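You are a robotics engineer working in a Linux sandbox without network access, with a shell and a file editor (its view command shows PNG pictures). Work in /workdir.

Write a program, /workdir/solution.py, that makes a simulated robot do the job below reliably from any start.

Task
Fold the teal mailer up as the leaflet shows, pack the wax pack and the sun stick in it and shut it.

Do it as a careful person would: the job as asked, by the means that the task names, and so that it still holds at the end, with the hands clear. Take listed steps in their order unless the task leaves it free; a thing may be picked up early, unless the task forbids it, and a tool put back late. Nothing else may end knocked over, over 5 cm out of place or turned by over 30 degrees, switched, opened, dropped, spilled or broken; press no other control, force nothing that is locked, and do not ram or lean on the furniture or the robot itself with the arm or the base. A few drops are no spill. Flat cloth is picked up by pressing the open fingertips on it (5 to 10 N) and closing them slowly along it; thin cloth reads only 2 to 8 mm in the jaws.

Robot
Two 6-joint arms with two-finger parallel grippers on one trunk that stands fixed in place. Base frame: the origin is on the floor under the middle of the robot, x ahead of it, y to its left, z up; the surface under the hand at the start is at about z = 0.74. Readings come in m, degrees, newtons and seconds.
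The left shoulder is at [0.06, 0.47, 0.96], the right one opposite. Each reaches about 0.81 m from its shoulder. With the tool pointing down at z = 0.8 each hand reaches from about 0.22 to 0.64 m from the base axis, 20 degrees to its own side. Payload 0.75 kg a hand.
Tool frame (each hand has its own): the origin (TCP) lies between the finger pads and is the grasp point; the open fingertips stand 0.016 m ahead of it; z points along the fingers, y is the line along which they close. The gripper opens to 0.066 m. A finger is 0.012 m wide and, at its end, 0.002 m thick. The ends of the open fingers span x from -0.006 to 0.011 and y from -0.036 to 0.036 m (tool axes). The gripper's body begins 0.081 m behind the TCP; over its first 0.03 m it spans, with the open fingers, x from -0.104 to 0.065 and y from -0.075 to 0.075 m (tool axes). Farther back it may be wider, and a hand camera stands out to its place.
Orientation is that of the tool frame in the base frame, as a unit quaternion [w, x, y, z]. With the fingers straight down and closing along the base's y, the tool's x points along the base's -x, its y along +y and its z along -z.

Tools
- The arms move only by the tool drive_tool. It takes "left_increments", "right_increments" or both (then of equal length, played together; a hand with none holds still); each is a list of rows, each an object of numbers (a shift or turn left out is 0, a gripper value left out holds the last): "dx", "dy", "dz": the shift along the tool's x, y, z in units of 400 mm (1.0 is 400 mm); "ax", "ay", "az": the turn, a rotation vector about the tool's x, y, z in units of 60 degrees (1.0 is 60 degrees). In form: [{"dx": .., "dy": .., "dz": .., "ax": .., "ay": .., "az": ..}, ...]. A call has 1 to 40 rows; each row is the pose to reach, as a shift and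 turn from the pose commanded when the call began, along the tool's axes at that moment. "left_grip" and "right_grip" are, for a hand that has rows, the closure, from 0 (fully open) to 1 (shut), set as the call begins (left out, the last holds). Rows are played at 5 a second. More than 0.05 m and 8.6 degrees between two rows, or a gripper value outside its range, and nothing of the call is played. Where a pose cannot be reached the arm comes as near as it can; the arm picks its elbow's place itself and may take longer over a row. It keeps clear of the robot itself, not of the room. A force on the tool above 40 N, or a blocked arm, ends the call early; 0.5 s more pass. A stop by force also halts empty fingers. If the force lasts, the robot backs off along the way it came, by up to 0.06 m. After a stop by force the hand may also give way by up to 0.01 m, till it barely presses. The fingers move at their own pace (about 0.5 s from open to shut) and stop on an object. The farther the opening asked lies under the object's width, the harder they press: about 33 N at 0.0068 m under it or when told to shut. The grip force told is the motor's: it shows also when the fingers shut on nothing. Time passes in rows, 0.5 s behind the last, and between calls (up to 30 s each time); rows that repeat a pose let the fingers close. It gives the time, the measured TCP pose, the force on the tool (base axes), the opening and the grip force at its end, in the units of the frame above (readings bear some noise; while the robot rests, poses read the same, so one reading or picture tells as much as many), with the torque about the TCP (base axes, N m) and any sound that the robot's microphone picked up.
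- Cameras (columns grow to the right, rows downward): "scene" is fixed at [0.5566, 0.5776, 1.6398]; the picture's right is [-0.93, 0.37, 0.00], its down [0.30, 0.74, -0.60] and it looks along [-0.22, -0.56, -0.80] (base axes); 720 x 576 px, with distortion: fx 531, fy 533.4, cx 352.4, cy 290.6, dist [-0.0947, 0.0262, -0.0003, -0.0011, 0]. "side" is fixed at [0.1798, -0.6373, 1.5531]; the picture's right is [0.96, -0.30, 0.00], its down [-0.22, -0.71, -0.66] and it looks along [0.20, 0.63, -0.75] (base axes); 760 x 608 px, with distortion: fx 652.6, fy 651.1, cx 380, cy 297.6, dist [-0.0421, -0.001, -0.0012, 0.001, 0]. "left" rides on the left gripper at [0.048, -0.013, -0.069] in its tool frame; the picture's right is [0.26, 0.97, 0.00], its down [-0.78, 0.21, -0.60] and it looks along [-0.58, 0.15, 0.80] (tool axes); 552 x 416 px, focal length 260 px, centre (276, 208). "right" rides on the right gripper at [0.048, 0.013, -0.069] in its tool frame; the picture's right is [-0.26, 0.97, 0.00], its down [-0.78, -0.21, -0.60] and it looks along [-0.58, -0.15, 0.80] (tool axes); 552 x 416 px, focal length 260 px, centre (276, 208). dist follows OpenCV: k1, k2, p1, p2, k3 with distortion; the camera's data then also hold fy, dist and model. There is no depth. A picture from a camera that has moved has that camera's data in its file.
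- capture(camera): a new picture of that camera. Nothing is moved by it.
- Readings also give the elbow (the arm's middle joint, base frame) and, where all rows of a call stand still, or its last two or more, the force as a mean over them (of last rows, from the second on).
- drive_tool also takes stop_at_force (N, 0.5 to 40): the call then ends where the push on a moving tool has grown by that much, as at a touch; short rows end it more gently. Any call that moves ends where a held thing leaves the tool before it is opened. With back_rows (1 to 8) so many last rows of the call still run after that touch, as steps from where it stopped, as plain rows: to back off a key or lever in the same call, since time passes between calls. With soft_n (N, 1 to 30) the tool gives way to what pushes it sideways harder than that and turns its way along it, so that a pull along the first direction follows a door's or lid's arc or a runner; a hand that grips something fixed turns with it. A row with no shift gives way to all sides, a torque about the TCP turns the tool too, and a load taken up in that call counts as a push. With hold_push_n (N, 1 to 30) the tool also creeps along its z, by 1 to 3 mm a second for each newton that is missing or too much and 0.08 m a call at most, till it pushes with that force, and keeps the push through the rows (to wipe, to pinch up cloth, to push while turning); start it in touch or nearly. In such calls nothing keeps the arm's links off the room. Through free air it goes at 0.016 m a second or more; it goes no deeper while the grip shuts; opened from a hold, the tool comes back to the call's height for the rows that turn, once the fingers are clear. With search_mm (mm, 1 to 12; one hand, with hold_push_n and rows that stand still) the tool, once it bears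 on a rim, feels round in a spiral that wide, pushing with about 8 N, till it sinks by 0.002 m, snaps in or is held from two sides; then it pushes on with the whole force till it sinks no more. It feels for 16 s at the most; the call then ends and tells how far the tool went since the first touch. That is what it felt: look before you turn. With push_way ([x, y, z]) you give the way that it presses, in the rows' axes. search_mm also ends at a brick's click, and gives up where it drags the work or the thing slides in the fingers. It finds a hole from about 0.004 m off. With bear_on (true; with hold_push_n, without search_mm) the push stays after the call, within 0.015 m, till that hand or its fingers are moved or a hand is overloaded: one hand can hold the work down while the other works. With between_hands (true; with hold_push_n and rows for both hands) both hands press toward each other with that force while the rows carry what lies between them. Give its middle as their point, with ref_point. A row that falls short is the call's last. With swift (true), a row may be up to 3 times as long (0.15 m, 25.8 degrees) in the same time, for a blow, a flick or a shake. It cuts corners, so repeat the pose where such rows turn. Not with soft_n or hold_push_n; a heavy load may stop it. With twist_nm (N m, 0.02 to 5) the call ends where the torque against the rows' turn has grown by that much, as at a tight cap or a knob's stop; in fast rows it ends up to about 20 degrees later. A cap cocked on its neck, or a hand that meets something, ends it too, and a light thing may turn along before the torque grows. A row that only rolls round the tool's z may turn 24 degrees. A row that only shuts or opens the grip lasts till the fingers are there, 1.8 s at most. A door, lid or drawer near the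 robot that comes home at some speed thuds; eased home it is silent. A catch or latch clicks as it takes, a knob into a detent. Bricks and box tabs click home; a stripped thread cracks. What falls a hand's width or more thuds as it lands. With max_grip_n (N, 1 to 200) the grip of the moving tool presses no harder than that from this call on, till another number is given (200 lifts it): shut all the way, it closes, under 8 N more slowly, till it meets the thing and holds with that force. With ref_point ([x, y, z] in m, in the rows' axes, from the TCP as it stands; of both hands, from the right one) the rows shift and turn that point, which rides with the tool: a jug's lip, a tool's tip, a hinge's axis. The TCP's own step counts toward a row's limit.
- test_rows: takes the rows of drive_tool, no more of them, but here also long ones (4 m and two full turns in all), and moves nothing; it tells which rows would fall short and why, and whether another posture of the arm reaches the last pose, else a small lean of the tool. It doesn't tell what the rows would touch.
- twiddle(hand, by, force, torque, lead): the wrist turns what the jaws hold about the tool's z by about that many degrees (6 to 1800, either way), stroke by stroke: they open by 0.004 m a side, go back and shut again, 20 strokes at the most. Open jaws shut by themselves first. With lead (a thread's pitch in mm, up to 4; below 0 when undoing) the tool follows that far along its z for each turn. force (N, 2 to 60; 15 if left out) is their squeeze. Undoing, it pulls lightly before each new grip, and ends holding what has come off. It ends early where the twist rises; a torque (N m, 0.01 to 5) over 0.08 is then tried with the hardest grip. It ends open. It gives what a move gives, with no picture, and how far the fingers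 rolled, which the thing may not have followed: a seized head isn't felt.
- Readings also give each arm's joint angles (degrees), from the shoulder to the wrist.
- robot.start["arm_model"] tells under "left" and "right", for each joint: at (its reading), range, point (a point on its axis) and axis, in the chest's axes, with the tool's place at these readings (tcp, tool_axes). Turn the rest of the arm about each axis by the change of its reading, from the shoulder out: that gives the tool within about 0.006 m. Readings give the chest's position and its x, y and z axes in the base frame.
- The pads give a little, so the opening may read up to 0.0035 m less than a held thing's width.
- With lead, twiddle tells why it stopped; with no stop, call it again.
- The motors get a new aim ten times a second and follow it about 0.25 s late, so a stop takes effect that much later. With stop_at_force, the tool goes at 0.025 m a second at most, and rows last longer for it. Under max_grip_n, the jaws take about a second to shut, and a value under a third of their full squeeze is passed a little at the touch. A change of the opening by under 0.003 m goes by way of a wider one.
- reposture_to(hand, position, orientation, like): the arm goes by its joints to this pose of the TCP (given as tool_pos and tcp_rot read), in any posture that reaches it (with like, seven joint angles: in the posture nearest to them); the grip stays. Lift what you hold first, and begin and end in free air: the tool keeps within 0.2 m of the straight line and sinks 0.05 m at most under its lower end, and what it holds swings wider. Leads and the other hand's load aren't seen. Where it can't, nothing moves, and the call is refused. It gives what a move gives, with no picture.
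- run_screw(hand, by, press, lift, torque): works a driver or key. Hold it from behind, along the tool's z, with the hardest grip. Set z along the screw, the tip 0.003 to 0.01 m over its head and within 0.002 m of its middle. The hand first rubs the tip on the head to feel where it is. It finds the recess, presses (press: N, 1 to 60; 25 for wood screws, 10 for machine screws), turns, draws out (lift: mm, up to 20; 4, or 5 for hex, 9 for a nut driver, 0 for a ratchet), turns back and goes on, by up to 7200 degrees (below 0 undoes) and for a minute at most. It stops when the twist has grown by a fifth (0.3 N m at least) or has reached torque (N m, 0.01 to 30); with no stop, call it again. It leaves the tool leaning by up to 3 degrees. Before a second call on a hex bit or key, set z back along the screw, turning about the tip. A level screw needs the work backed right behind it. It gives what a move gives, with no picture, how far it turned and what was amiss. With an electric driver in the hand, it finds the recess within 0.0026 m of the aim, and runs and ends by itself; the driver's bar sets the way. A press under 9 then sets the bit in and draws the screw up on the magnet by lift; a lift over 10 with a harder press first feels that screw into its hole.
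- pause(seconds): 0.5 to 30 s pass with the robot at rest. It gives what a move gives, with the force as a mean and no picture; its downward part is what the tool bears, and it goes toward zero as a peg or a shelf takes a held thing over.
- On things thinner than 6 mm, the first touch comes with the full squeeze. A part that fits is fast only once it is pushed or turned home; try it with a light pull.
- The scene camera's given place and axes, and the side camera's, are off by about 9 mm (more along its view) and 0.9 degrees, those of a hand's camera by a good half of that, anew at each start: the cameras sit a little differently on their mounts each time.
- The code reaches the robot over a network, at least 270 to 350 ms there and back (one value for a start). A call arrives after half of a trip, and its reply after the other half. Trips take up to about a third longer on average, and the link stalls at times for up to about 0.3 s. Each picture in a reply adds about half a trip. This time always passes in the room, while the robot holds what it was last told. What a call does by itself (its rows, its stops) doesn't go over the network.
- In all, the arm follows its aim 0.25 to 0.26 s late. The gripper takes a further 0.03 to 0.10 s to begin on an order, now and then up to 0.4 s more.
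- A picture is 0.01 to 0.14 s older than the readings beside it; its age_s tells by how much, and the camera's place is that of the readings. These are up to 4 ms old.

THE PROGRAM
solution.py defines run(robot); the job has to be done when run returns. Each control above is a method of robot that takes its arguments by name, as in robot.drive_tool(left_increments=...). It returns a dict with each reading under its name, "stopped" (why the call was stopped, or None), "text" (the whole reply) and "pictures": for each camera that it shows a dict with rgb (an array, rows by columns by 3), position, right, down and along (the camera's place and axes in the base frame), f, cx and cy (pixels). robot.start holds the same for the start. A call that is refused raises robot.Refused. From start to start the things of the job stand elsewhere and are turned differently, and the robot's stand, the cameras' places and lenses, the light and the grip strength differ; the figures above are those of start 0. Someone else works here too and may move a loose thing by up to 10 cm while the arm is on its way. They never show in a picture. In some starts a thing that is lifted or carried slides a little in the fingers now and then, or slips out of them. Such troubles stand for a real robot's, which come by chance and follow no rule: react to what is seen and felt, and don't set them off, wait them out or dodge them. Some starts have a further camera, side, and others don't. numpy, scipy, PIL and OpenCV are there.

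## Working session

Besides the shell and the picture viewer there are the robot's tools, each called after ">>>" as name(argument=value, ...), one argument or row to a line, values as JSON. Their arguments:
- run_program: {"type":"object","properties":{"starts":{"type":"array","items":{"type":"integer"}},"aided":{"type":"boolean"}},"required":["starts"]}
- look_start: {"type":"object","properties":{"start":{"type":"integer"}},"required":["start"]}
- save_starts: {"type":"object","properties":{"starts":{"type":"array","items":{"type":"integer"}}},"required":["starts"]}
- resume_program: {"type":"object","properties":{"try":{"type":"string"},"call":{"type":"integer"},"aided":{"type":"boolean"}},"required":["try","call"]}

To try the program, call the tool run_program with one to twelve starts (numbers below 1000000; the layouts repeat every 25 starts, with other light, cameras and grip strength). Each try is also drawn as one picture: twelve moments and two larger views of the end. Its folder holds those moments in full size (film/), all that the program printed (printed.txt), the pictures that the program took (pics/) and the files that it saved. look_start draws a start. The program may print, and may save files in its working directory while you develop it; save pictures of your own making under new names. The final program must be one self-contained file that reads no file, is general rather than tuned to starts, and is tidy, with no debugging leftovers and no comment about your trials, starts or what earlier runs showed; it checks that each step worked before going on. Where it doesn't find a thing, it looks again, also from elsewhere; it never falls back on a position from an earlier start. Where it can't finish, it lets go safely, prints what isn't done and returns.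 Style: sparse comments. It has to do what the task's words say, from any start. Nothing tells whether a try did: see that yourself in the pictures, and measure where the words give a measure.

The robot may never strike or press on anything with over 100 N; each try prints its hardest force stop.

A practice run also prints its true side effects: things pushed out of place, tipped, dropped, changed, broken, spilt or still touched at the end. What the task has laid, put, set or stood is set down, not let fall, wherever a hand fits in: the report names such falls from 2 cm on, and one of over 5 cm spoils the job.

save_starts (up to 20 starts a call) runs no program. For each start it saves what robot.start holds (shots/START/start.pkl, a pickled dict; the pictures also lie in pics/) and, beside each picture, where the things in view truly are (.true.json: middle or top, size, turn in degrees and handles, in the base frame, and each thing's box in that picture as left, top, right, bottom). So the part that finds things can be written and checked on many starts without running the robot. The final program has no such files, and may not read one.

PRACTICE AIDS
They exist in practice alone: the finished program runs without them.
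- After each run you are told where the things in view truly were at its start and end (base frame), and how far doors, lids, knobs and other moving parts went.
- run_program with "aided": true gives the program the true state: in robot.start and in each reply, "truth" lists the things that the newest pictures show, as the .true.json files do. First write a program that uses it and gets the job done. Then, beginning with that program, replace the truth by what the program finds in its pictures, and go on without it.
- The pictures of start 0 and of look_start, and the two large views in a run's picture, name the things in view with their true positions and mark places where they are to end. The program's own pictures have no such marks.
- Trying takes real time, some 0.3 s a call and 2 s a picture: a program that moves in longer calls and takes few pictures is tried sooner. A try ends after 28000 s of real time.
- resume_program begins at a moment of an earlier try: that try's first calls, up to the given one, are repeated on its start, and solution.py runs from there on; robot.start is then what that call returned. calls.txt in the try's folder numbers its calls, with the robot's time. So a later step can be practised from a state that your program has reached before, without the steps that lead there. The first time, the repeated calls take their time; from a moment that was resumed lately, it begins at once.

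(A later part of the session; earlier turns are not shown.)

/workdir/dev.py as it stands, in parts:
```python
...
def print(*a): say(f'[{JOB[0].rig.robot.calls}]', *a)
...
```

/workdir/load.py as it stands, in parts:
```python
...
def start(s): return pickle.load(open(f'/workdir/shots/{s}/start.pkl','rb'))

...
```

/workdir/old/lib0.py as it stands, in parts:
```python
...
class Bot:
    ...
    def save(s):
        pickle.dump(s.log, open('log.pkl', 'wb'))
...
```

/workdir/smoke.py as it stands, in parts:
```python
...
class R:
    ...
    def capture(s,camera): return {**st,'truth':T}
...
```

```bash
cd /workdir; cat src/i_items.py src/j_lid.py; cat src/d_zmailer.py
```

```text
PACKING = (0, 14, 180)
PARKED = (440, 440)
PARKED_HEADING = 50


def seek(job, item):
    """Finds the item in the latest pictures, else by looking over the table with the hands."""
    if item.find(job.pictures):
        return
    for point in ((330, 300, 230), (430, 380, 230), (330, 200, 230)):
        for hand in job.hands.values():
            hand.aside((0, 0, 0))
            hand.go(hand.at(point, (0, 0, 0), frame=BASE), speed=160)
        job.observe()
        if item.find(job.pictures):
            return
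    raise Trouble(f'the {item.name} is not to be seen')


def grasp_of(hand, item, tilts):
    """The item's frame, turned end for end if that suits the wrist, and the tool's angles in it."""
    easy = hand.arm.solve(hand.at((*PARKED, 60), (PARKED_HEADING, 14, 180), frame=BASE)[0], hand.arm.aimed)
    found = []
    for rank, tilt in enumerate(tilts):
        for frame in (item.frame, item.frame @ nudge([0, 0, 0, 0, 0, np.pi])):
            angles = (0, tilt, 180)
            try:
                low, high = (hand.at((2, 0, z), angles, frame=frame)[0] for z in (8, 110))
                q = np.degrees([hand.arm.solve(T, easy) for T in (low, high)])
            except Trouble:
                continue
            awkward = (q[:, 4].min() < 18 or np.abs(q[:, 5]).max() > 165) + 2 * hand.job.is_cramped(low)
            found.append((1000 * awkward + 60 * rank + abs(q[0, 5] - np.degrees(easy[5])), frame, angles))
    if not found:
        raise Trouble(f'the {item.name} is out of reach')
    return min(found, key=lambda grasp: grasp[0])[1:]


def level_way(start, end):
    """A straight way along which the tool keeps its lean."""
    angle = turn_of(end[0][:3, :3] @ start[0][:3, :3].T)
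    return [(pose(start[0][:3, 3] + t * (end[0] - start[0])[:3, 3], turn(t * angle) @ start[0][:3, :3]), NO_PUSH)
            for t in np.linspace(0, 1, 6)]


def pick(job, hand, item, tilts, jaws=OPEN):
    """Grips the item across its width, looking again on the way down; returns its frame and the tool's angles."""
    hand.aside(PACKING, jaws=jaws)
    frame, angles = grasp_of(hand, item, tilts)
    heights = [110, 45]
    for _ in range(6):
        hand.go(hand.at((2, 0, heights[0]), angles, frame=frame), speed=130, spin=50, swing=heights[0] > 100)
        if not item.find([job.rig.look(hand.name)]):
            raise Trouble(f'the {item.name} is no longer there')
        aimed, (frame, angles) = frame, grasp_of(hand, item, tilts)
        shift, angle = gap(aimed, frame)
        if shift > 12 * MM or angle > 15:
            heights = [110, 45]
        elif not (heights := heights[1:]):
            break
    else:
        raise Trouble(f'the {item.name} does not stay in place')
    hand.go(hand.at((2, 0, 30), angles, frame=frame), hand.at((2, 0, 8), angles, frame=frame), speed=60, within=1.5)
    hand.grip(0, rows=7, max_grip_n=20)
    if np.abs(hand.arm.width - item.size[1:]).min() > 5 * MM:
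        hand.grip(jaws, max_grip_n=200)
        hand.lift(100)
        raise Trouble(f'the {item.name} is not between the fingers')
    job.rig.carrying = True
    return frame, angles


def release(job, hand, width):
    job.rig.carrying = False
    hand.grip(width, max_grip_n=200)


def nearest_hand(job, item):
    return job.left if item.frame[1, 3] > 0 else job.right


def is_parked(item):
    x, y = item.frame[:2, 3] / MM
    return abs(y) > 405 and 300 < x < 520


def park(job, item):
    """Puts the item where neither the card nor the hands pass."""
    seek(job, item)
    hand = nearest_hand(job, item)
    frame, angles = pick(job, hand, item, (14, 0, 28))
    over, down = [hand.at((*PARKED, z), (PARKED_HEADING, *angles[1:]), frame=BASE) for z in (20, 7.5)]
    hand.go(*level_way(hand.at((2, 0, 20), angles, frame=frame), over), down, speed=80, hold=1)
    release(job, hand, OPEN)
    hand.lift(100)
    hand.aside()
    job.observe()
    seek(job, item)


def corners_in_mailer(job, item):
    return place(inv(job.frame) @ item.frame, item.corners)[:, :2] / MM


def is_packed(job, item):
    return np.all(np.abs(corners_in_mailer(job, item)) < (52, 57))


def draw_clear(job, hand, item):
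    """Drags an item with the fingertips from the mailer's wall, where no finger fits in."""
    corners = corners_in_mailer(job, item) * [1, hand.side]
    (x, y), top, way = corners.mean(0), item.size[2] / MM + 5, 135 - corners[:, 1].min()
    hand.aside(PRESSING, jaws=0)
    hand.go(hand.at((x, y + 40, top + 60), PRESSING), hand.at((x, y + 4, top + 8), PRESSING), speed=80, within=2)
    hand.go(hand.at((x, y + 4, top), PRESSING, push=-8 * UP), speed=30, hold=1)
    hand.go(hand.at((x, y + way, top), PRESSING, push=(0, 3, -8)), speed=40, hold=1)
    hand.lift(60)
    hand.aside()
    job.observe()
    seek(job, item)


def pack(job, item):
    job.observe()
    bring_back(job)
    seek(job, item)
    inside = np.all(np.abs(corners_in_mailer(job, item).mean(0)) < (49, 80))
    hand = nearest_hand(job, item)
    hand.other.aside(PACKING)
    if not inside and np.abs(corners_in_mailer(job, item)[:, 1]).min() < 112:
        draw_clear(job, hand, item)
    frame, angles = pick(job, hand, item, (14,), item.size[1] / MM + 14 if inside else OPEN)
    y = hand.side * item.slot

    def held(z):
        return hand.at((6, y, z), PACKING, inward=5 * np.sign(y))
    if inside:
        hand.go(hand.at((2, 0, 22), angles, frame=frame), held(22), speed=40, within=1.2)
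    else:
        hand.go(*level_way(hand.at((2, 0, 20), angles, frame=frame), hand.at((0, 170, 22), PACKING)))
        hand.go(hand.at((0, 150, 92), PACKING), held(92), held(22), speed=80, within=1.2)
    hand.go(held(10.5), speed=30, hold=1)
    release(job, hand, hand.arm.width / MM + 5.5)
    hand.go(held(100))
    if not item.find([job.rig.look(hand.name)]):
        raise Trouble(f'the {item.name} is not in the mailer')
    hand.go(hand.at((-10, 150, 120), PACKING))
    hand.aside()


SIDELONG = (-90, 67, 180)
ASTRIDE = 34


def grip_lid(job, hand):
    x, angles = lid_x(job, 151), (-90, 52, 180)
    hand.go(hand.at((x, 170, 190), angles), jaws=60)
    hand.go(hand.at((x, 70, 170), angles), hand.at((x, 10, 151), angles), speed=80, within=2)
    hand.grip(0)
    hand.bear(15)


def on_wing(job, hand, angle, width):
    point = lid_x(job, 106) - 40 * sin(angle) + 3.6 * cos(angle) - 1.2, 72 + 40 * cos(angle) + 3.5 * sin(angle), 106
    return hand.at(point, SIDELONG, width / 2, (-cos(angle), -sin(angle), 0))


def fold_wing(job, hand):
    """Sweeps the wing round with one finger and pinches it flat on the lid, which then stays held."""
    x, width = lid_x(job, 106), 56
    hand.go(hand.at((x + 22, 170, 150), SIDELONG, width / 2), spin=45, jaws=width)
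    hand.go(hand.at((x + 18, 112, 106), SIDELONG, width / 2), within=2)
    hand.go(*[on_wing(job, hand, angle, width) for angle in (0, 25, 50, 75, 100, 125, 150, 165)], speed=40)
    hand.go(hand.at((x - 1.5, 32, 106), SIDELONG), speed=45, hold=4, jaws=0)
    if hand.arm.width < 4 * MM:
        raise Trouble(f'the {hand.name} wing is not between the fingers')
    job.mailer.hold({hand.own('wing'): 95})
    hand.bear(15)


def release_wing(job, hand):
    hand.bear(0)
    hand.go(on_wing(job, hand, 130, 60), speed=60, jaws=60)
    hand.go(on_wing(job, hand, 95, 60), on_wing(job, hand, 60, 60), hand.at((lid_x(job, 106) - 5, 170, 150), SIDELONG))
    hand.aside()


def fold_tuck(job, hand):
    x = lid_x(job, 158.5)

    def turned(fold, y=49, z=191):
        T, push = hand.at((x, y, z), (-90, 76, 180))
        return about(place(job.frame, np.array([x, 0, 158.5]) * MM), -job.frame[:3, 1] * np.radians(fold)) @ T, push
    hand.bear(0)
    hand.go(hand.at((x, 60, 185), (-90, 60, 180)), turned(0), jaws=26, within=2)
    hand.grip(0)
    hand.go(*map(turned, (20, 40, 60, 80, 100, 118)), spin=40)
    job.let_set(3)
    hand.go(*map(turned, (100, 85, 70)), spin=40)
    hand.grip(30, rows=2)
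    hand.go(turned(70, 140, 215))


def square_wing(job, hand):
    """Eases an overfolded wing back to a right angle between the nearly shut jaws."""
    angles, x = (0, 58, 180), lid_x(job, 116)
    hand.aside(PACKING, jaws=33)
    hand.go(hand.at((x - 85, 170, 150), angles), hand.at((x - 85, 65, 140), angles), hand.at((x - 62, 65, 116), angles), spin=45)
    hand.go(hand.at((x - 36, 65, 114), angles), speed=50)
    hand.go(hand.at((x - 36, 71, 114), angles), within=1.2)
    hand.grip(5, rows=2)
    hand.grip(20, rows=1)
    hand.go(hand.at((x - 70, 71, 122), angles), hand.at((x - 85, 170, 150), angles))
    hand.aside(PACKING)


def flaps_are_in(job):
    return job.folds['left wing'] > 75 and job.folds['right wing'] > 75 and job.folds['tuck'] > 45


def fold_flaps(job):
    left, right = job.left, job.right
    job.observe()
    bring_back(job)
    for hand in (left, right):
        hand.aside(SIDELONG)
    job.observe()
    tuck_is_flat = job.folds['tuck'] <= 45
    if tuck_is_flat:
        grip_lid(job, right)
    fold_wing(job, left)
    if tuck_is_flat:
        fold_tuck(job, right)
    fold_wing(job, right)
    job.let_set(8)
    for hand in (right, left):
        release_wing(job, hand)
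    job.observe({'tuck': 66})
    for hand in (left, right):
        square_wing(job, hand)
    job.observe()


def on_lid(job, hand, gape, inset, forward, off=2.5, push=1.0):
    """The rear finger on the lid, `inset` from its ridge, with the lid `gape` degrees open."""
    normal = np.array([sin(gape), cos(gape)])
    x, z = [np.interp(gape, (80, 90), (49, lid_x(job, 64))), 64] + (94.5 - inset) * np.array([-cos(gape), sin(gape)]) + off * normal
    angles = leaning(forward, np.interp(gape, (30, 90), (15, 32)))
    return hand.at((x, 20, z), angles, ASTRIDE / 2, (-push * normal[0], 0, -push * normal[1]))


def astride(job, hand, gape, fold):
    """One finger on the lid and the other on the tuck, bending it in by `fold` degrees."""
    forward = np.interp(gape, (25, 50, 90), (28, 8, -8))
    inset = (2.5 + ASTRIDE * sin(gape - fold + forward) - 2.5 * cos(fold)) / -sin(fold)
    return on_lid(job, hand, gape, inset, forward)


def shut_lid(job):
    hand, holder = job.left, job.right
    holder.aside(LEANING_IN, jaws=0)
    hand.aside(leaning(0, 45), jaws=ASTRIDE)
    job.observe()
    press_on_side(holder, 81)
    gape = lid_gape(job)
    if gape > 25:
        hand.go(hand.at((20, 170, 225), leaning(0, 45)), on_lid(job, hand, gape, -38, -8, 7), spin=45, within=2)
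        hand.go(on_lid(job, hand, gape, -16, -8, 7), on_lid(job, hand, gape, 8, -8, 5), speed=30)
        stages = (78, 110), (66, 118), (54, 124), (42, 124), (34, 122), (27, 114)
        hand.go(*[astride(job, hand, *stage) for stage in stages if stage[0] < gape],
                on_lid(job, hand, 22, 26, 10), speed=30)
    else:
        hand.go(hand.at((-20, 100, 140), leaning(0, 15)), on_lid(job, hand, gape + 10, 22, -4))
    hand.go(on_lid(job, hand, 16, 22, -4), on_lid(job, hand, 7, 22, -8), on_lid(job, hand, -1, 22, -8, push=6), speed=20)
    job.let_set(25)
    for each in (hand, holder):
        each.lift(60)
        each.aside()
    job.observe({'lid': 180 - job.folds['back'], 'tuck': 90, 'left wing': 90, 'right wing': 90})


def first_hits(poses, eye, P):
    """How far along the rays from `eye` through the points the nearest panel lies, in units of their lengths."""
    back = inv(poses)
    start = back[:, None, :3, :3] @ eye + back[:, None, :3, 3]
    way = (P - eye) @ back[:, :3, :3].transpose(0, 2, 1)
    t = (CARD / 2 * MM - start[..., 2]) / (way[..., 2] + 1e-12)
    hit = (t > 0) & (panel_at(start + t[..., None] * way) == np.arange(len(poses))[:, None])
    return np.where(hit, t, np.inf).min(0)


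def on_panels(poses, chosen=slice(None)):
    T = poses[RIM_PANEL[chosen]]
    return np.einsum('nij,nj->ni', T[:, :3, :3], RIM_POINT[chosen]) + T[:, :3, 3]


def seen_rim(picture, C, poses):
    """The rim points that can show as edges: indices, places, pixels and outward normals in the picture."""
    P, R, eye = on_panels(poses), poses[RIM_PANEL, :3, :3], C[:3, 3]
    outward, face = np.einsum('nij,nj->ni', R, RIM_NORMAL), R[:, :, 2]
    distance = np.linalg.norm(P - eye, axis=1)
    facing = np.sum((eye - P) * face, 1) / distance
    uv = picture.project(P, C)
    ok = ((P - eye) @ C[:3, 2] > 0.03) & np.all((uv > 4) & (uv < np.array(picture.rgb.shape[1::-1]) - 5), 1)
    ok &= np.abs(facing) * 0.04 / distance * picture.focal[0] > 3
    ok &= first_hits(poses, eye, P - 2 * MM * outward) > 1 - 4 * MM / distance
    behind = first_hits(poses, eye, P + 3 * MM * outward)
    ok &= np.isinf(behind) | (RIM_CUT & (behind > 1 + 4 * MM / distance) & (distance < 0.4))
    P = P[ok] + np.sign(facing[ok, None]) * face[ok] * 0.9 * MM
    if not ok.any():
        return ok, P, P[:, :2], P[:, :2]
    return (ok, P, *picture.normals(P, np.cross(face[ok], outward[ok]), outward[ok], C))


class Mailer:
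    """Where the mailer lies and how far each crease is folded."""

    def __init__(self, frame):
        self.frame = frame
        self.folds = dict.fromkeys(HINGES, 0.0)
        self.held = set()

    def hold(self, folds):
        """Creases that a clamp or a latch keeps at these angles."""
        self.folds.update(folds)
        self.held |= set(folds)

    def fit(self, pictures, worked):
        before = dict(self.folds)
        self.folds.update(worked)
        self.match_outline(pictures, before)
        self.match_edges(pictures, worked)

    def match_outline(self, pictures, before):
        """Rough search for the place and the creases at which the panels cover the most teal and the least table."""
        votes, lines, teal = [], [], 0
        for picture in pictures:
            seen = colours(picture.rgb, picture.wood)
            area = (np.linalg.norm(picture.pose[:3, 3] - self.frame[:3, 3]) / picture.focal[0] / MM) ** 2
            votes.append((seen['teal'] - seen['wood']) * area)
            lines.append(near_pale_lines(picture, 2.5 / np.sqrt(area)))
            teal += seen['teal'].sum() * area

        def score(v, folds=self.folds, without=None):
            poses = panel_poses(on_table(*v), folds)
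            sheets = [place(T, PANELS[name][3]) for T, name in zip(poses, PANELS) if not hangs_on(name, without)]
            edge = on_panels(poses, FRONT_EDGE)
            return sum(outline_score(picture, vote, sheets) + 25 * picture.sample(picture.project(edge[None]), line).sum()
                       for picture, vote, line in zip(pictures, votes, lines))

        def surprise(name, angle):
            beyond = abs(angle - np.clip(angle, *sorted((before[name], self.folds[name]))))
            return 8 * min(abs(angle - self.folds[name]), 30) + 12 * np.clip(beyond - 15, 0, 60)

        def refined(v, rounds):
            folds = dict(self.folds)
            for _ in range(rounds):
                for name in (name for name in HINGES if name not in self.held):
                    angles = [a for a in self.folds[name] + np.arange(-140, 141, 7.0) if -25 < a < 140]
                    folds[name] = max(angles, key=lambda a: score(v, {**folds, name: a}) - surprise(name, a))
                v, best = climb(partial(score, folds=folds), v, (6 * MM, 6 * MM, 3), 3)
            return best - 4 * sum(surprise(*fold) for fold in folds.items()), v, folds
        start = np.r_[self.frame[:2, 3], yaw_of(self.frame)]
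        found = [refined(climb(score, start, (8 * MM, 8 * MM, 4), 3)[0], 1)]
        if found[0][0] < 0.75 * teal:
            shifts = np.arange(-120, 121, 40) * MM
            seeds = [start + (x, y, yaw) for x in shifts for y in shifts for yaw in range(-60, 61, 20)]
            found.append(refined(start, 2))
            for rough in (score, partial(score, without='back')):
                places = [climb(rough, seed, (16 * MM, 16 * MM, 8), 3) for seed in [start] + sorted(seeds, key=rough)[-3:]]
                found.append(refined(max(places, key=lambda match: match[1])[0], 2))
        _, v, self.folds = max(found, key=lambda match: match[0])
        self.frame = on_table(*v)

    def match_edges(self, pictures, worked):
        """Gauss-Newton on the frame, the creases and a small slack of each camera."""
        count = 6 + len(HINGES)
        slack = {True: [1.5 * MM] * 3 + [0.005] * 3, False: [MM] * 3 + [0.001] * 3}
        doubts = [0.1 if name in self.held else 12 if name in worked else 5 for name in HINGES]
        spread = np.r_[5 * MM, 5 * MM, MM, 0.01, 0.01, 0.1, np.radians(doubts),
                       np.ravel([slack[picture.camera in HANDS] for picture in pictures])]
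        v, start = np.zeros(len(spread)), np.array([self.folds[name] for name in HINGES])
        for reach in (8, 8, 6, 6, 4, 4, 2.5, 2.5):
            frame = pose(self.frame[:3, 3] + v[:3], turn(v[3:6]) @ self.frame[:3, :3])
            folds = dict(zip(HINGES, start + np.degrees(v[6:count])))
            poses = panel_poses(frame, folds)
            points = np.array([place(T, panel[1]) for T, panel in zip(poses, PANELS.values())])[1:]
            axes = np.array([T[:3, :3] @ panel[2] for T, panel in zip(poses, PANELS.values())])[1:]
            H, g = np.diag(spread ** -2), -v / spread ** 2
            for index, picture in enumerate(pictures):
                own = slice(count + 6 * index, count + 6 * index + 6)
                C = pose(picture.pose[:3, 3] + v[own][:3], turn(v[own][3:]) @ picture.pose[:3, :3])
                ok, P, uv, n = seen_rim(picture, C, poses)
                if not ok.any():
                    continue
                slope = np.stack([np.sum((picture.project(P + MM * e, C) - uv) * n, 1) for e in np.eye(3)], 1) / MM
                scale = np.maximum(np.linalg.norm(slope, axis=1) * MM, 0.6)
                seen, found = picture.edges(uv, n, int(np.ceil(reach * min(scale.max(), 3))), greenness, is_teal, is_warm)
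                miss = np.sum((seen - uv) * n, 1)
                J = np.zeros((len(P), len(v)))
                J[:, :3], J[:, 3:6] = slope, np.cross(P - frame[:3, 3], slope)
                J[:, 6:count] = np.sum(np.cross(axes, P[:, None] - points) * slope[:, None], 2) * RIM_HINGES[ok]
                J[:, own] = -np.c_[slope, np.cross(P - C[:3, 3], slope)]
                weight = found * np.maximum(1 - (miss / scale / reach) ** 2, 0) ** 2 / (2 * scale) ** 2
                H, g = H + J.T @ (weight[:, None] * J), g + J.T @ (weight * miss)
            v = v + np.linalg.solve(H, g)
        self.frame = on_table(*(self.frame[:2, 3] + v[:2]), yaw_of(self.frame) + np.degrees(v[5]))
        self.folds = dict(zip(HINGES, start + np.degrees(v[6:count])))
```

```bash
cd /workdir; tail -n 50 runs/077_start411/full.txt; echo ------; tail -n 60 runs/078_start411/full.txt; tail -3 runs/078_start411/solution.py | cut -c1-200
```

```text
{'left inner': 0.7, 'right top': 45.5, 'left top': 0.9, 'right inner': 66.5, 'left wing': -0.3, 'right wing': 1.2, 'right outer': 51.8, 'left outer': -0.2, 'right front ear': 89.4, 'left front ear': 97.6, 'right back ear': 86.5, 'left back ear': 97.4}
[83] fold_side:1485 F=87 B=78 lfe=98 lbe=97 ro=52 rt=46 ri=66 rfe=89 rbe=86 | 397 -8 2  || err 2.5 0.5 0.1 rfe+6
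[95] clamp_front:1358  | 395 -8 2  || err 2.6 0.7 -0.1 rfe+6
     [98] stand_back_wall:1394 r tip [ 79.3  95.6 135.9] miss [ -4.3   0.6 -14.1] f [-9.  4.  2.] w 60.1  | 395 -8 2/0
     [100] stand_back_wall:1394 r tip [65.4 59.1 68.9] miss [ -4.8   1.1 -11.1] f [-7.  6.  6.] w 59.9 rbe=96 ro=55 | 395 -8 2/0
     [106] stand_back_wall:1395 r tip [51.3 60.5 74.9] miss [ 0.3  2.5 -5.1] f [ 2.  2. -5.] w 11.9 F=93 | 394 -9 1/5
   w2.2
     [110] stand_back_wall:1398 r tip [ 62.5 152.6 176.9] miss [ -1.9   2.6 -13.1] f [ 9. -2. -4.] w 40.1 F=88 ri=55 | 392 -10 -1/0
[117] fold_side:1490 ro=50 rt=37 | 392 -10 -1  || err 1.5 -0.0 0.4 rbe-7
     [119] roll_again:1448 r tip [-12.1 109.7  90.9] miss [ -4.1   0.9 -10. ] f [-2.  1.  3.] w 53.9  | 392 -10 -1/0
     [125] roll_again:1448 r tip [-10.1 108.5  56.6] miss [-2.1 -0.3 -1.7] f [-0. -1. -4.] w 54.0 rt=47 ri=70 rbe=103 | 392 -10 -1/0
     [127] roll_again:1449 r tip [-8.3 67.2 49.5] miss [ -0.3   7.8 -11.5] f [-4.  8.  3.] w 54.4 rt=44 rfe=101 ro=78 B=86 | 392 -10 0/0
     [129] roll_again:1450 r tip [-7.9 61.9 49.8] miss [ 0.1 -3.3 -0.9] f [-4.  6. 12.] w 42.9 ri=101 rt=14 ro=91 B=90 | 392 -10 0/0
     [131] roll_again:1451 r tip [-7.4 60.9 51. ] miss [ 0.6 -8.1 17. ] f [-11.  15.  28.] w 41.7 rfe=139 | 392 -10 0/0
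   [133] STOP latch_side:1460 stopped in row 3 (right hand): the force on the tool passed its limit at 40 N (the readings are from after the stop); the commanded pose is now the me
------
{'right top': 45.5, 'left inner': 0.7, 'right inner': 66.5, 'left top': 0.9, 'left wing': -0.3, 'right wing': 1.2, 'right outer': 51.8, 'left outer': -0.2, 'right front ear': 89.4, 'left front ear': 97.6, 'right back ear': 86.5, 'left back ear': 97.4}
[83] fold_side:1485 F=86 B=78 lfe=98 lbe=97 ro=52 rt=46 ri=66 rfe=89 rbe=86 | 397 -8 2  || err 2.6 0.6 0.1 rfe+6
[95] clamp_front:1358  | 398 -9 2  || err 2.0 1.1 -0.4 rfe+6
     [98] stand_back_wall:1394 r tip [ 86.8  94.5 153.4] miss [ 2.6 -0.5  3.4] f [-9.  3.  2.] w 59.8  | 398 -8 1/0
     [100] stand_back_wall:1394 r tip [73.3 58.2 83.1] miss [2.7 0.2 3.1] f [-8.  4.  3.] w 59.8  | 398 -8 1/0
     [106] stand_back_wall:1395 r tip [54.4 59.9 82.1] miss [3.4 1.9 2.1] f [ 0. -0.  2.] w 12.2 B=84 | 398 -8 1/0
   w2.1
     [110] stand_back_wall:1398 r tip [ 68.2 151.9 193.3] miss [3.8 1.9 3.3] f [ 9. -3. -3.] w 39.9 B=80 | 398 -8 1/0
[117] fold_side:1490  | 398 -8 1  || err 1.8 0.6 0.3 rfe+13
     [119] roll_again:1448 r tip [ -4.2 107.5 104.5] miss [ 3.8 -0.4  3.5] f [-2.  2.  3.] w 54.1  | 398 -8 1/0
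     [124] roll_again:1448 r tip [ -8.4 107.4  59.3] miss [-0.4 -0.5  0.2] f [-0.  0.  3.] w 54.1  | 398 -8 1/0
     [126] roll_again:1449 r tip [-1.8 57.3 75.1] miss [ 6.2 -2.1 14.1] f [-10.  12.  16.] w 54.1 rfe=108 ro=91 rbe=93 | 399 -6 2/0
     [128] roll_again:1450 r tip [ 1.6 61.  67.2] miss [ 9.6 -4.2 16.6] f [-5.  5. 12.] w 37.7 rfe=101 | 401 -4 3/0
     [130] roll_again:1451 r tip [ 2.2 62.3 64.1] miss [10.2 -6.7 30.1] f [-13.  15.  29.] w 33.3 rfe=115 | 401 -4 3/0
   [132] STOP latch_side:1460 stopped in row 4 (right hand): the force on the tool passed its limit at 40 N (the readings are from after the stop); the commanded pose is now the me
a move was stopped: stopped in row 4 (right hand): the force on the tool passed its limit at 40 N (the readings are from after the stop); the commanded pose is now the measured one
up False
    say('up',side_is_up(job,job.right))
N=1
```

>>> resume_program(
  try="076_start411",
  call=73,
  aided=true,
)

```text
start 411: the program ran to its end; ended at 322 s after 89 calls; force stops 0; side effects: none; picture: runs/079_start411/film.png
truly, at the start (base frame, m): teal mailer middle [0.347, -0.004, 0.741], turned -131.0 degrees; wax pack middle [0.392, 0.255, 0.75], turned 17.0 degrees; teal mailer inside top [0.35, -0.007, 0.743], turned -131.0 degrees; sun stick middle [0.348, -0.324, 0.749], turned -96.0 degrees; teal mailer left front ear middle [0.354, 0.124, 0.741], turned to -0.0 degrees (shut 90.0, open 0.0); teal mailer front wall middle [0.286, 0.048, 0.741], turned to 0.0 degrees (shut 90.0, open 0.0); teal mailer left outer wall middle [0.422, 0.083, 0.741], turned to -0.0 degrees (shut 90.0, open 0.0); teal mailer left wall top middle [0.445, 0.109, 0.741], turned to -0.0 degrees (shut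 90.0, open 0.0); teal mailer left inner wall middle [0.467, 0.135, 0.741], turned to -0.0 degrees (shut 90.0, open 0.0); teal mailer right outer wall middle [0.272, -0.091, 0.741], turned to -0.0 degrees (shut 90.0, open 0.0); teal mailer right wall top middle [0.249, -0.118, 0.741], turned to -0.0 degrees (shut 90.0, open 0.0); teal mailer right inner wall middle [0.227, -0.143, 0.741], turned to -0.0 degrees (shut 90.0, open 0.0); teal mailer right back ear middle [0.341, -0.132, 0.741], turned to 0.0 degrees (shut 90.0, open 0.0); teal mailer right front ear middle [0.221, -0.029, 0.741], turned to -0.0 degrees (shut 90.0, open 0.0); teal mailer left back ear middle [0.473, 0.021, 0.741], turned to 0.0 degrees (shut 90.0, open 0.0); teal mailer back wall middle [0.408, -0.057, 0.741], turned to -0.0 degrees (shut 90.0, open 0.0)
truly, at the end (base frame, m): teal mailer middle [0.36, 0.0, 0.742], turned -95.0 degrees; wax pack middle [0.436, 0.433, 0.75], turned 50.0 degrees; teal mailer inside top [0.364, -0.001, 0.743], turned -95.0 degrees; sun stick middle [0.435, -0.436, 0.749], turned -51.0 degrees; teal mailer right inner wall middle [0.343, -0.183, 0.742], turned to -0.0 degrees (shut 90.0, open 0.0); teal mailer left inner wall middle [0.378, 0.183, 0.743], turned to 1.1 degrees (shut 90.0, open 0.0); teal mailer right lid wing middle [0.41, -0.1, 0.851], turned to 0.1 degrees (shut 90.0, open 0.0); teal mailer right wall top middle [0.346, -0.149, 0.742], turned to 1.3 degrees (shut 90.0, open 0.0); teal mailer left wall top middle [0.374, 0.149, 0.742], turned to 1.0 degrees (shut 90.0, open 0.0); teal mailer left lid wing middle [0.428, 0.089, 0.851], turned to 1.0 degrees (shut 90.0, open 0.0); teal mailer right back ear middle [0.408, -0.106, 0.771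], turned to -13.6 degrees (shut 90.0, open 0.0); teal mailer right outer wall middle [0.349, -0.115, 0.742], turned to -0.0 degrees (shut 90.0, open 0.0); teal mailer left outer wall middle [0.371, 0.114, 0.741], turned to 0.0 degrees (shut 90.0, open 0.0); teal mailer left back ear middle [0.423, 0.096, 0.771], turned to -3.3 degrees (shut 90.0, open 0.0); teal mailer left front ear middle [0.291, 0.108, 0.742], turned to 0.0 degrees (shut 90.0, open 0.0); teal mailer right front ear middle [0.272, -0.094, 0.742], turned to 1.3 degrees (shut 90.0, open 0.0)
truly, parts that move: teal mailer left front ear turns from 90 (shut) to 0 (open) degrees: -0 at the start, -0 to -0 on the way, 0 at the end; teal mailer front wall turns from 90 (shut) to 0 (open) degrees: 0 at the start, 0 to 0.5 on the way, 0.4 at the end; teal mailer left outer wall turns from 90 (shut) to 0 (open) degrees: -0 at the start, -3 to 0.1 on the way, 0 at the end; teal mailer left wall top turns from 90 (shut) to 0 (open) degrees: -0 at the start, -0.2 to 1.3 on the way, 1 at the end; teal mailer left inner wall turns from 90 (shut) to 0 (open) degrees: -0 at the start, -0 to 1.1 on the way, 1.1 at the end; teal mailer right outer wall turns from 90 (shut) to 0 (open) degrees: -0 at the start, -0.2 to 5 on the way, -0 at the end; teal mailer right wall top turns from 90 (shut) to 0 (open) degrees: -0 at the start, -0 to 2.4 on the way, 1.3 at the end; teal mailer right inner wall turns from 90 (shut) to 0 (open) degrees: -0 at the start, -0 to -0 on the way, -0 at the end
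calls 162 clock 319.7 F=-0 B=85 Lid=2 Tk=0 lo=0 lt=9 li=-8 lfe=0 lbe=-3 lw=4 ro=-0 rt=-0 ri=1 rfe=4 rbe=-14 rw=1
```

```bash
cd /workdir; cat runs/079_start411/full.txt; grep -n -A14 "== 3" runs/076_start411/full.txt | cut -c1-200; diff <(sed -n '/^def crease_back/,/^def crease_front/p' runs/079_start411/solution.py) <(sed -n '/^def crease_back/,/^def crease_front/p' src/g_walls.py)
```

```text
== 3 raising the back wall (call 73, 0 s)
[86] stroke:1161  | 365 4 -7  || err 2.6 0.3 0.5 
[93] raise_wall:1273  | 365 4 -7  || err 2.2 0.6 0.6 
[107] lift_wall:1220 lbe=4 | 366 4 -7  || err 2.0 0.2 0.6 rbe+77
[119] lift_wall:1220 lbe=28 | 366 4 -7  || err 2.2 0.1 0.5 rbe+77
[134] lift_wall:1232 B=20 | 365 3 -7  || err 1.8 1.1 0.7 lt+11 li-9
     [139] crease_back:1243 l tip [154.1  47.2  36.3] miss [-0.9 -3.1 -2.7] f [-12.   6.   4.] w 66.0  | 361 0 -6/1
     [141] crease_back:1244 l tip [ 84.3  57.5 101.1] miss [-0.7  0.4 -4.9] f [12. -4. -7.] w 66.0 lw=7 ro=5 rfe=4 Lid=4 B=45 | 361 0 -6/6
     [143] crease_back:1244 l tip [-4.8 70.2 98. ] miss [ 3.8  2.6 -2.5] f [ 9. -1. -5.] w 66.0 lw=4 rbe=-3 B=100 | 361 0 -5/3
     [145] crease_back:1244 l tip [-40.7  73.   58.2] miss [ 3.9  0.8 -0.7] f [-4.  3.  6.] w 66.0 ro=-0 lbe=-0 | 361 0 -5/0
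     [147] crease_back:1245 l tip [-45.5  72.4  49.7] miss [ 3.8 -1.   3.2] f [-3.  7. 16.] w 66.0 rbe=-8 lbe=-8 Lid=8 | 361 0 -5/0
     [150] crease_back:1247 l tip [ -3.1  64.4 104. ] miss [-2.8 -2.5 -1. ] f [-2.  0. -5.] w 66.0 rbe=-14 Lid=2 lbe=-3 | 360 0 -5/0
     [152] crease_back:1247 l tip [ 73.8  55.3 105.9] miss [-2.7 -2.4 -2.3] f [-8.  3.  3.] w 66.0 B=85 | 360 0 -5/0
     [154] crease_back:1247 l tip [ 74.7 148.4 105.1] miss [-1.8 -2.3 -3.1] f [ 8. -2. -6.] w 66.0  | 360 0 -5/0
[162] raise_wall:1282  | 360 0 -5  || err 2.6 0.5 -0.3 li-9 lt+8
== 4 raising the front wall (call 162, 320 s)
calls 162 clock 319.7 F=-0 B=85 Lid=2 Tk=0 lo=0 lt=9 li=-8 lfe=0 lbe=-3 lw=4 ro=-0 rt=-0 ri=1 rfe=4 rbe=-14 rw=1
17:== 3 raising the back wall (call 73, 143 s)
18-[86] stroke:1161  | 365 4 -7  || err 2.7 0.4 0.2 
19-[93] raise_wall:1262  | 365 4 -7  || err 2.1 0.6 0.2 
20-   ck lift_walll1 93
21-[107] lift_wall:1209 lbe=8 | 365 4 -7  || err 2.8 0.3 0.3 rbe+77
22-[119] lift_wall:1209 lbe=32 | 365 4 -7  || err 2.9 0.1 0.3 rbe+77
23-     [120] lift_wall:1214 r tip [67.  37.  16.2] miss [-7.1 -2.7 -3.8] f [ 5. -6. -7.] w 0.0  | 365 4 -7/0
24-     [128] lift_wall:1217 l tip [ 88.1 116.   29.9] miss [-1.9 -0.5 -1.1] f [ 7. -3. -6.] w 65.9  | 365 3 -7/0
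25-     [130] lift_wall:1218 l tip [94.7 66.1 29. ] miss [-1.3 -0.4 -1.5] f [-9.  5.  5.] w 65.9  | 365 3 -7/0
26-     [132] lift_wall:1219 l tip [75.2 67.4 62.2] miss [  8.9  11.6 -11.6] f [ 14.  -0. -11.] w 65.9 lbe=44 B=52 | 364 4 -6/0
27-     [134] lift_wall:1220 l tip [ 93.8 132.1  38.2] miss [-0.3 -1.  -3.1] f [11. -3. -6.] w 65.9 lbe=32 B=20 | 365 3 -7/0
28-[139] lift_wall:1221  | 365 3 -7  || err 2.2 0.7 0.4 
29-     [140] lift_wall:1222 r tip [-25.5  13.4  16.9] miss [-2.  -1.2 -3.1] f [ 5. -7. -5.] w 0.0  | 366 3 -7/10
30-[156] raise_wall:1271 lbe=38 | 361 2 -6  || err 2.3 0.3 -0.2 
31-[163] raise_wall:1262  | 361 2 -6  || err 1.7 0.6 -0.2 
```

```bash
cd /workdir; sed -n '138,158p' runs/076_start411/calls.txt | cut -c1-220; cat src/e_rig.py | sed -n 120,290p
```

```text
138 256.2 s capture
139 256.7 s capture
140 261.1 s drive_tool
141 261.4 s capture
142 264.6 s drive_tool
143 265.9 s drive_tool
144 267.9 s drive_tool
145 270.7 s drive_tool
146 277.3 s drive_tool
147 278.8 s drive_tool
148 309.6 s pause
149 314.0 s drive_tool
150 316.7 s drive_tool
151 318.5 s drive_tool
152 320.3 s drive_tool
153 320.6 s capture
154 321.1 s capture
155 321.5 s capture
156 322.0 s capture
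157 326.0 s drive_tool
158 327.4 s drive_tool
        self.arms = {hand: Arm(robot.start, hand) for hand in HANDS}
        self.fixed = {name: np.zeros(6) for name in ('scene', 'side') if name in robot.start['pictures']}
        self.woods = {name: wood_tint(Picture(name, data)) for name, data in robot.start['pictures'].items()}
        self.views = []
        self.blanks = []
        self.clicks = 0
        self.carrying = False

    def drive(self, paths, **options):
        """Plays joint paths; goes on where a pinched flap has only slid out of the fingers."""
        paths = self.subdivided(paths)
        while length := len(next(iter(paths.values()))):
            for hand, path in paths.items():
                options[hand + '_increments'] = self.arms[hand].rows(path[:40])
            try:
                reply = self.robot.drive_tool(**options)
            except self.robot.Refused as refusal:
                self.halt(paths, None)
                raise Trouble(f'a move was refused: {refusal}')
            self.clicks += 'click' in str(reply.get('heard'))
            for hand, arm in self.arms.items():
                arm.read(reply)
                if reply['stopped']:
                    arm.told = read_pose(reply, hand)
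                elif hand in paths:
                    arm.told = arm.chain(paths[hand][:40][-1])[0]
            if reply['stopped'] and ('left the tool' not in reply['stopped'] or self.carrying):
                self.halt(HANDS, reply)
                raise Trouble(f'a move was stopped: {reply["stopped"]}')
            if short := [hand for hand in paths if f'{hand} hand out of reach' in reply['text']]:
                self.halt(short, reply)
                raise Trouble(f'the {short[0]} hand fell short')
            done = min(length, 40)
            if reply['stopped']:
                away = sum(np.abs(np.array(path[:40]) - self.arms[hand].q).sum(1) for hand, path in paths.items())
                done = min(int(away.argmin()) + 1, length - 1)
                paths = {hand: paths.get(hand, [arm.command] * length) for hand, arm in self.arms.items()}
            paths = self.subdivided({hand: path[done:] for hand, path in paths.items()})

    def subdivided(self, paths):
        fine = {hand: [] for hand in paths}
        last = {hand: (self.arms[hand].told, self.arms[hand].q) for hand in paths}
        for row in zip(*paths.values()):
            poses = {hand: (self.arms[hand].chain(q)[0], q) for hand, q in zip(paths, row)}
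            count = int(max(np.max(np.divide(gap(last[hand][0], poses[hand][0]), (0.042, 7.6))) for hand in paths)) + 1
            for hand, q in zip(paths, row):
                fine[hand] += list(np.linspace(last[hand][1], q, count + 1)[1:])
            last = poses
        return fine

    def halt(self, hands, reply):
        for hand in hands:
            arm = self.arms[hand]
            arm.told = read_pose(reply, hand) if reply else arm.told
            arm.aimed, arm.lead, arm.push = arm.q.copy(), np.zeros(6), NO_PUSH

    def move(self, left=None, right=None, speed=100, spin=30, hold=0, swing=False, **options):
        """Takes the tools through lists of true poses, in step, at `speed` mm/s and `spin` degrees/s.

        Each pose comes paired with the force that the fingertip is to exert there.
        Only with `swing` may a wrist go the long way round.
        """
        ways = {}
        for (hand, arm), way in zip(self.arms.items(), (left, right)):
            if way is not None:
                ways[hand] = [(arm.goal, arm.push, arm.aimed)]
                for T, push in way if isinstance(way, list) else [way]:
                    last, _, before = ways[hand][-1]
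                    q = arm.solve(T, before)
                    if not swing and np.degrees(np.abs(q - before)[3:].max()) > 1.5 * gap(last, T)[1] + 60:
                        raise Trouble(f'the {hand} wrist is at its limit')
                    ways[hand].append((T, push, q))
        legs = max(map(len, ways.values())) - 1
        ways = {hand: way + way[-1:] * (legs + 1 - len(way)) for hand, way in ways.items()}

        def rows(a, b):
            shift, angle = gap(a[0], b[0])
            joint = np.degrees(np.abs(b[2] - a[2]).max())
            times = shift / MM / speed, angle / spin, joint / spin / 1.2, np.linalg.norm(a[1] - b[1]) / 25, 0.1
            return int(np.ceil(5 * max(times) - 0.01))
        counts = [max(rows(*way[i:i + 2]) for way in ways.values()) for i in range(legs)]
        plans = {}
        for hand, way in ways.items():
            arm = self.arms[hand]
            q, lead, path = arm.aimed, arm.lead, []
            strained = q + arm.strain(q, arm.push)
            for (A, first, a), (B, second, b), count in zip(way, way[1:], counts):
                for t in np.arange(1, count + 1) / count:
                    push = first + t * (second - first)
                    q = arm.solve(between(A, B, t), a + t * (b - a), wrist=False)
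                    step = q + arm.strain(q, push) - strained
                    strained, lead = strained + step, np.clip(lead + 6 * step, -PLAY, PLAY)
                    path.append(strained + lead)
            plans[hand] = q, lead, push, path + path[-1:] * hold
        for hand, plan in plans.items():
            self.arms[hand].aimed, self.arms[hand].lead, self.arms[hand].push = plan[:3]
        self.drive({hand: plan[3] for hand, plan in plans.items()}, **options)

    def miss(self, hand):
        arm = self.arms[hand]
        return place(arm.now, TIP) - place(arm.goal, TIP)

    def settle(self, *hands, within=1.2, tries=4):
        """In free air, corrects what friction has left of the last move."""
        for _ in range(tries):
            paths = {}
            for hand in hands:
                arm = self.arms[hand]
                if np.linalg.norm(self.miss(hand)) > within * MM:
                    J = arm.chain(arm.q)[1][:3, :3]
                    short = np.r_[np.linalg.solve(J.T @ J + 0.002 * np.eye(3), J.T @ -self.miss(hand)), 0, 0, 0]
                    lag = arm.aimed + arm.lead - arm.q
                    slack = np.where(np.abs(short) > 0.0012, np.maximum(0.85 * PLAY - lag * np.sign(short), 0), 0)
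                    arm.lead = np.clip(arm.lead + 0.8 * short + slack * np.sign(short), -2.5 * PLAY, 2.5 * PLAY)
                    paths[hand] = [arm.aimed + arm.lead]
            if not paths:
                return
            self.drive(paths)

    def look(self, camera):
        picture = Picture(camera, self.robot.capture(camera=camera)['pictures'][camera])
        picture.wood = self.woods[camera]
        if camera in self.arms:
            picture.joints = self.arms[camera].q.copy()
        return self.posed(picture)

    def posed(self, picture):
        if picture.camera in self.arms:
            picture.pose = self.arms[picture.camera].camera(picture.joints)
        else:
            picture.pose = picture.told @ nudge(self.fixed[picture.camera])
        return picture

    def calibrate(self):
        """Fits the arms' and cameras' errors, and the blank's places, to all views of the flat blank."""
        names = list(self.arms) + list(self.fixed)
        parts = [arm.errors for arm in self.arms.values()] + list(self.fixed.values()) + self.blanks
        cuts = np.cumsum([len(part) for part in parts])[:-1]

        def misfit(v):
            split = np.split(v, cuts)
            errors, blanks = dict(zip(names, split)), split[len(names):]
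            out = []
            for picture, lying, seen, weight in self.views:
                e = errors[picture.camera]
                if picture.camera in self.arms:
                    C = self.arms[picture.camera].camera(picture.joints, e)
                else:
                    C = picture.told @ nudge(e)
                out.append(soft(weight @ twist(inv(on_table(*blanks[lying]) @ seen) @ C), 3))
            for hand, arm in self.arms.items():
                out.append(errors[hand] / Arm.SPREAD)
                if arm.mount_errors:
                    out.append((errors[hand][12:] - np.median(arm.mount_errors, 0)) / np.repeat([0.4 * MM, 0.004], 3))
            out += [errors[name] / [0.006, 0.006, 0.012, 0.012, 0.012, 0.012] for name in self.fixed]
            return np.concatenate(out)
        scale = np.r_[np.full(cuts[len(names) - 1], 0.01), [0.01, 0.01, 1] * len(self.blanks)]
        fit = least_squares(misfit, np.concatenate(parts), x_scale=scale, max_nfev=15, ftol=1e-3)
        split = np.split(fit.x, cuts)
        for name, errors in zip(names, split):
            if name in self.arms:
                self.arms[name].errors = errors
            else:
                self.fixed[name] = errors
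        self.blanks = split[len(names):]
        return np.linalg.norm(fit.fun[:6 * len(self.views)].reshape(-1, 6), axis=1)
```

```bash
cd /workdir; cat > solution.py <<'EOF'
def run(robot):
    for c in ('left', 'right', 'side', 'scene'):
        r = robot.capture(camera=c)
        print(c, [(t['name'][12:], t.get('now')) for t in r['truth'] if abs(t.get('now') or 0) > 3], [(t['centre'], t['tilt']) for t in r['truth'] if t['name'] == 'teal mailer'])
    print(robot.start['left_tool_pos'], robot.start['left_ft_force'], robot.start['right_ft_force'])
EOF
```

```text
(no output)
```

>>> resume_program(
  try="076_start411",
  call=145,
  aided=true,
)

```text
start 411: the program ran to its end; ended at 273 s after 4 calls; force stops 0; side effects: guest mailer right side is still touched; guest mailer left dust is still touched; picture: runs/080_start411/film.png
truly, at the start (base frame, m): teal mailer middle [0.347, -0.004, 0.741], turned -131.0 degrees; wax pack middle [0.392, 0.255, 0.75], turned 17.0 degrees; teal mailer inside top [0.35, -0.007, 0.743], turned -131.0 degrees; sun stick middle [0.348, -0.324, 0.749], turned -96.0 degrees; teal mailer left front ear middle [0.354, 0.124, 0.741], turned to -0.0 degrees (shut 90.0, open 0.0); teal mailer front wall middle [0.286, 0.048, 0.741], turned to 0.0 degrees (shut 90.0, open 0.0); teal mailer left outer wall middle [0.422, 0.083, 0.741], turned to -0.0 degrees (shut 90.0, open 0.0); teal mailer left wall top middle [0.445, 0.109, 0.741], turned to -0.0 degrees (shut 90.0, open 0.0); teal mailer left inner wall middle [0.467, 0.135, 0.741], turned to -0.0 degrees (shut 90.0, open 0.0); teal mailer right outer wall middle [0.272, -0.091, 0.741], turned to -0.0 degrees (shut 90.0, open 0.0); teal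 mailer right wall top middle [0.249, -0.118, 0.741], turned to -0.0 degrees (shut 90.0, open 0.0); teal mailer right inner wall middle [0.227, -0.143, 0.741], turned to -0.0 degrees (shut 90.0, open 0.0); teal mailer right back ear middle [0.341, -0.132, 0.741], turned to 0.0 degrees (shut 90.0, open 0.0); teal mailer right front ear middle [0.221, -0.029, 0.741], turned to -0.0 degrees (shut 90.0, open 0.0); teal mailer left back ear middle [0.473, 0.021, 0.741], turned to 0.0 degrees (shut 90.0, open 0.0); teal mailer back wall middle [0.408, -0.057, 0.741], turned to -0.0 degrees (shut 90.0, open 0.0)
truly, at the end (base frame, m): teal mailer middle [0.361, 0.002, 0.743], turned -97.0 degrees; wax pack middle [0.436, 0.433, 0.75], turned 50.0 degrees; teal mailer inside top [0.365, 0.001, 0.745], turned -97.0 degrees; sun stick middle [0.435, -0.436, 0.749], turned -51.0 degrees; teal mailer right wall top middle [0.344, -0.147, 0.741], turned to 1.3 degrees (shut 90.0, open 0.0); teal mailer left lid wing middle [0.524, 0.078, 0.78], turned to 1.4 degrees (shut 90.0, open 0.0); teal mailer right outer wall middle [0.348, -0.112, 0.741], turned to 0.9 degrees (shut 90.0, open 0.0); teal mailer right inner wall middle [0.34, -0.181, 0.742], turned to -0.0 degrees (shut 90.0, open 0.0); teal mailer lid middle [0.514, -0.016, 0.778], turned to -0.3 degrees (shut 90.0, open 0.0); teal mailer tuck flap middle [0.585, -0.025, 0.802], turned to 0.5 degrees (shut 90.0, open 0.0); teal mailer right back ear middle [0.427, -0.108, 0.751], turned to 0.2 degrees (shut 90.0, open 0.0); teal mailer right front ear middle [0.271, -0.09, 0.742], turned to 0.8 degrees (shut 90.0, open 0.0); teal mailer left back ear middle [0.446, 0.091, 0.765], turned to 31.5 degrees (shut 90.0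, open 0.0); teal mailer back wall middle [0.44, -0.007, 0.753], turned to 18.7 degrees (shut 90.0, open 0.0); teal mailer right lid wing middle [0.503, -0.111, 0.776], turned to 0.1 degrees (shut 90.0, open 0.0); teal mailer front wall middle [0.282, 0.011, 0.744], turned to 0.9 degrees (shut 90.0, open 0.0)
truly, parts that move: teal mailer left front ear turns from 90 (shut) to 0 (open) degrees: -0 at the start, -0 to 0.1 on the way, 0.1 at the end; teal mailer front wall turns from 90 (shut) to 0 (open) degrees: 0 at the start, 0 to 0.9 on the way, 0.9 at the end; teal mailer left outer wall turns from 90 (shut) to 0 (open) degrees: -0 at the start, -0.1 to -0 on the way, 0 at the end; teal mailer left wall top turns from 90 (shut) to 0 (open) degrees: -0 at the start, -0.2 to -0 on the way, -0.2 at the end; teal mailer left inner wall turns from 90 (shut) to 0 (open) degrees: -0 at the start, -0 to 0.3 on the way, 0.2 at the end; teal mailer right outer wall turns from 90 (shut) to 0 (open) degrees: -0 at the start, -0.1 to 0.9 on the way, 0.9 at the end; teal mailer right wall top turns from 90 (shut) to 0 (open) degrees: -0 at the start, -0 to 1.3 on the way, 1.3 at the end; teal mailer right inner wall turns from 90 (shut) to 0 (open) degrees: -0 at the start, -0 to -0 on the way, -0 at the end
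left [('left back ear', 31.5), ('back wall', 18.7)] [([0.361, 0.002, 0.743], 1)]
right [('left back ear', 31.5), ('back wall', 18.7)] [([0.361, 0.002, 0.743], 1)]
side [('left back ear', 31.5), ('back wall', 18.7)] [([0.361, 0.002, 0.743], 1)]
scene [('left back ear', 31.5), ('back wall', 18.7)] [([0.361, 0.002, 0.743], 1)]
[0.5269, 0.0471, 0.7863] [-11.4, 7.4, 4.8] [-1.0, 2.9, 23.1]
```

```bash
cd /workdir; ls runs/080_start411/pics; python3 -c "
from PIL import Image
import glob
fs=sorted(glob.glob('runs/080_start411/pics/*.png'))
ims=[Image.open(f) for f in fs if 'left' in f or 'right' in f][-2:]
m=Image.new('RGB',(1104,416))
for i,im in enumerate(ims): m.paste(im,(552*i,0))
m.save('tmp/m.png')"
```

```text
177_left.json
177_left.png
178_right.json
178_right.png
179_side.json
179_side.png
180_scene.json
180_scene.png
```

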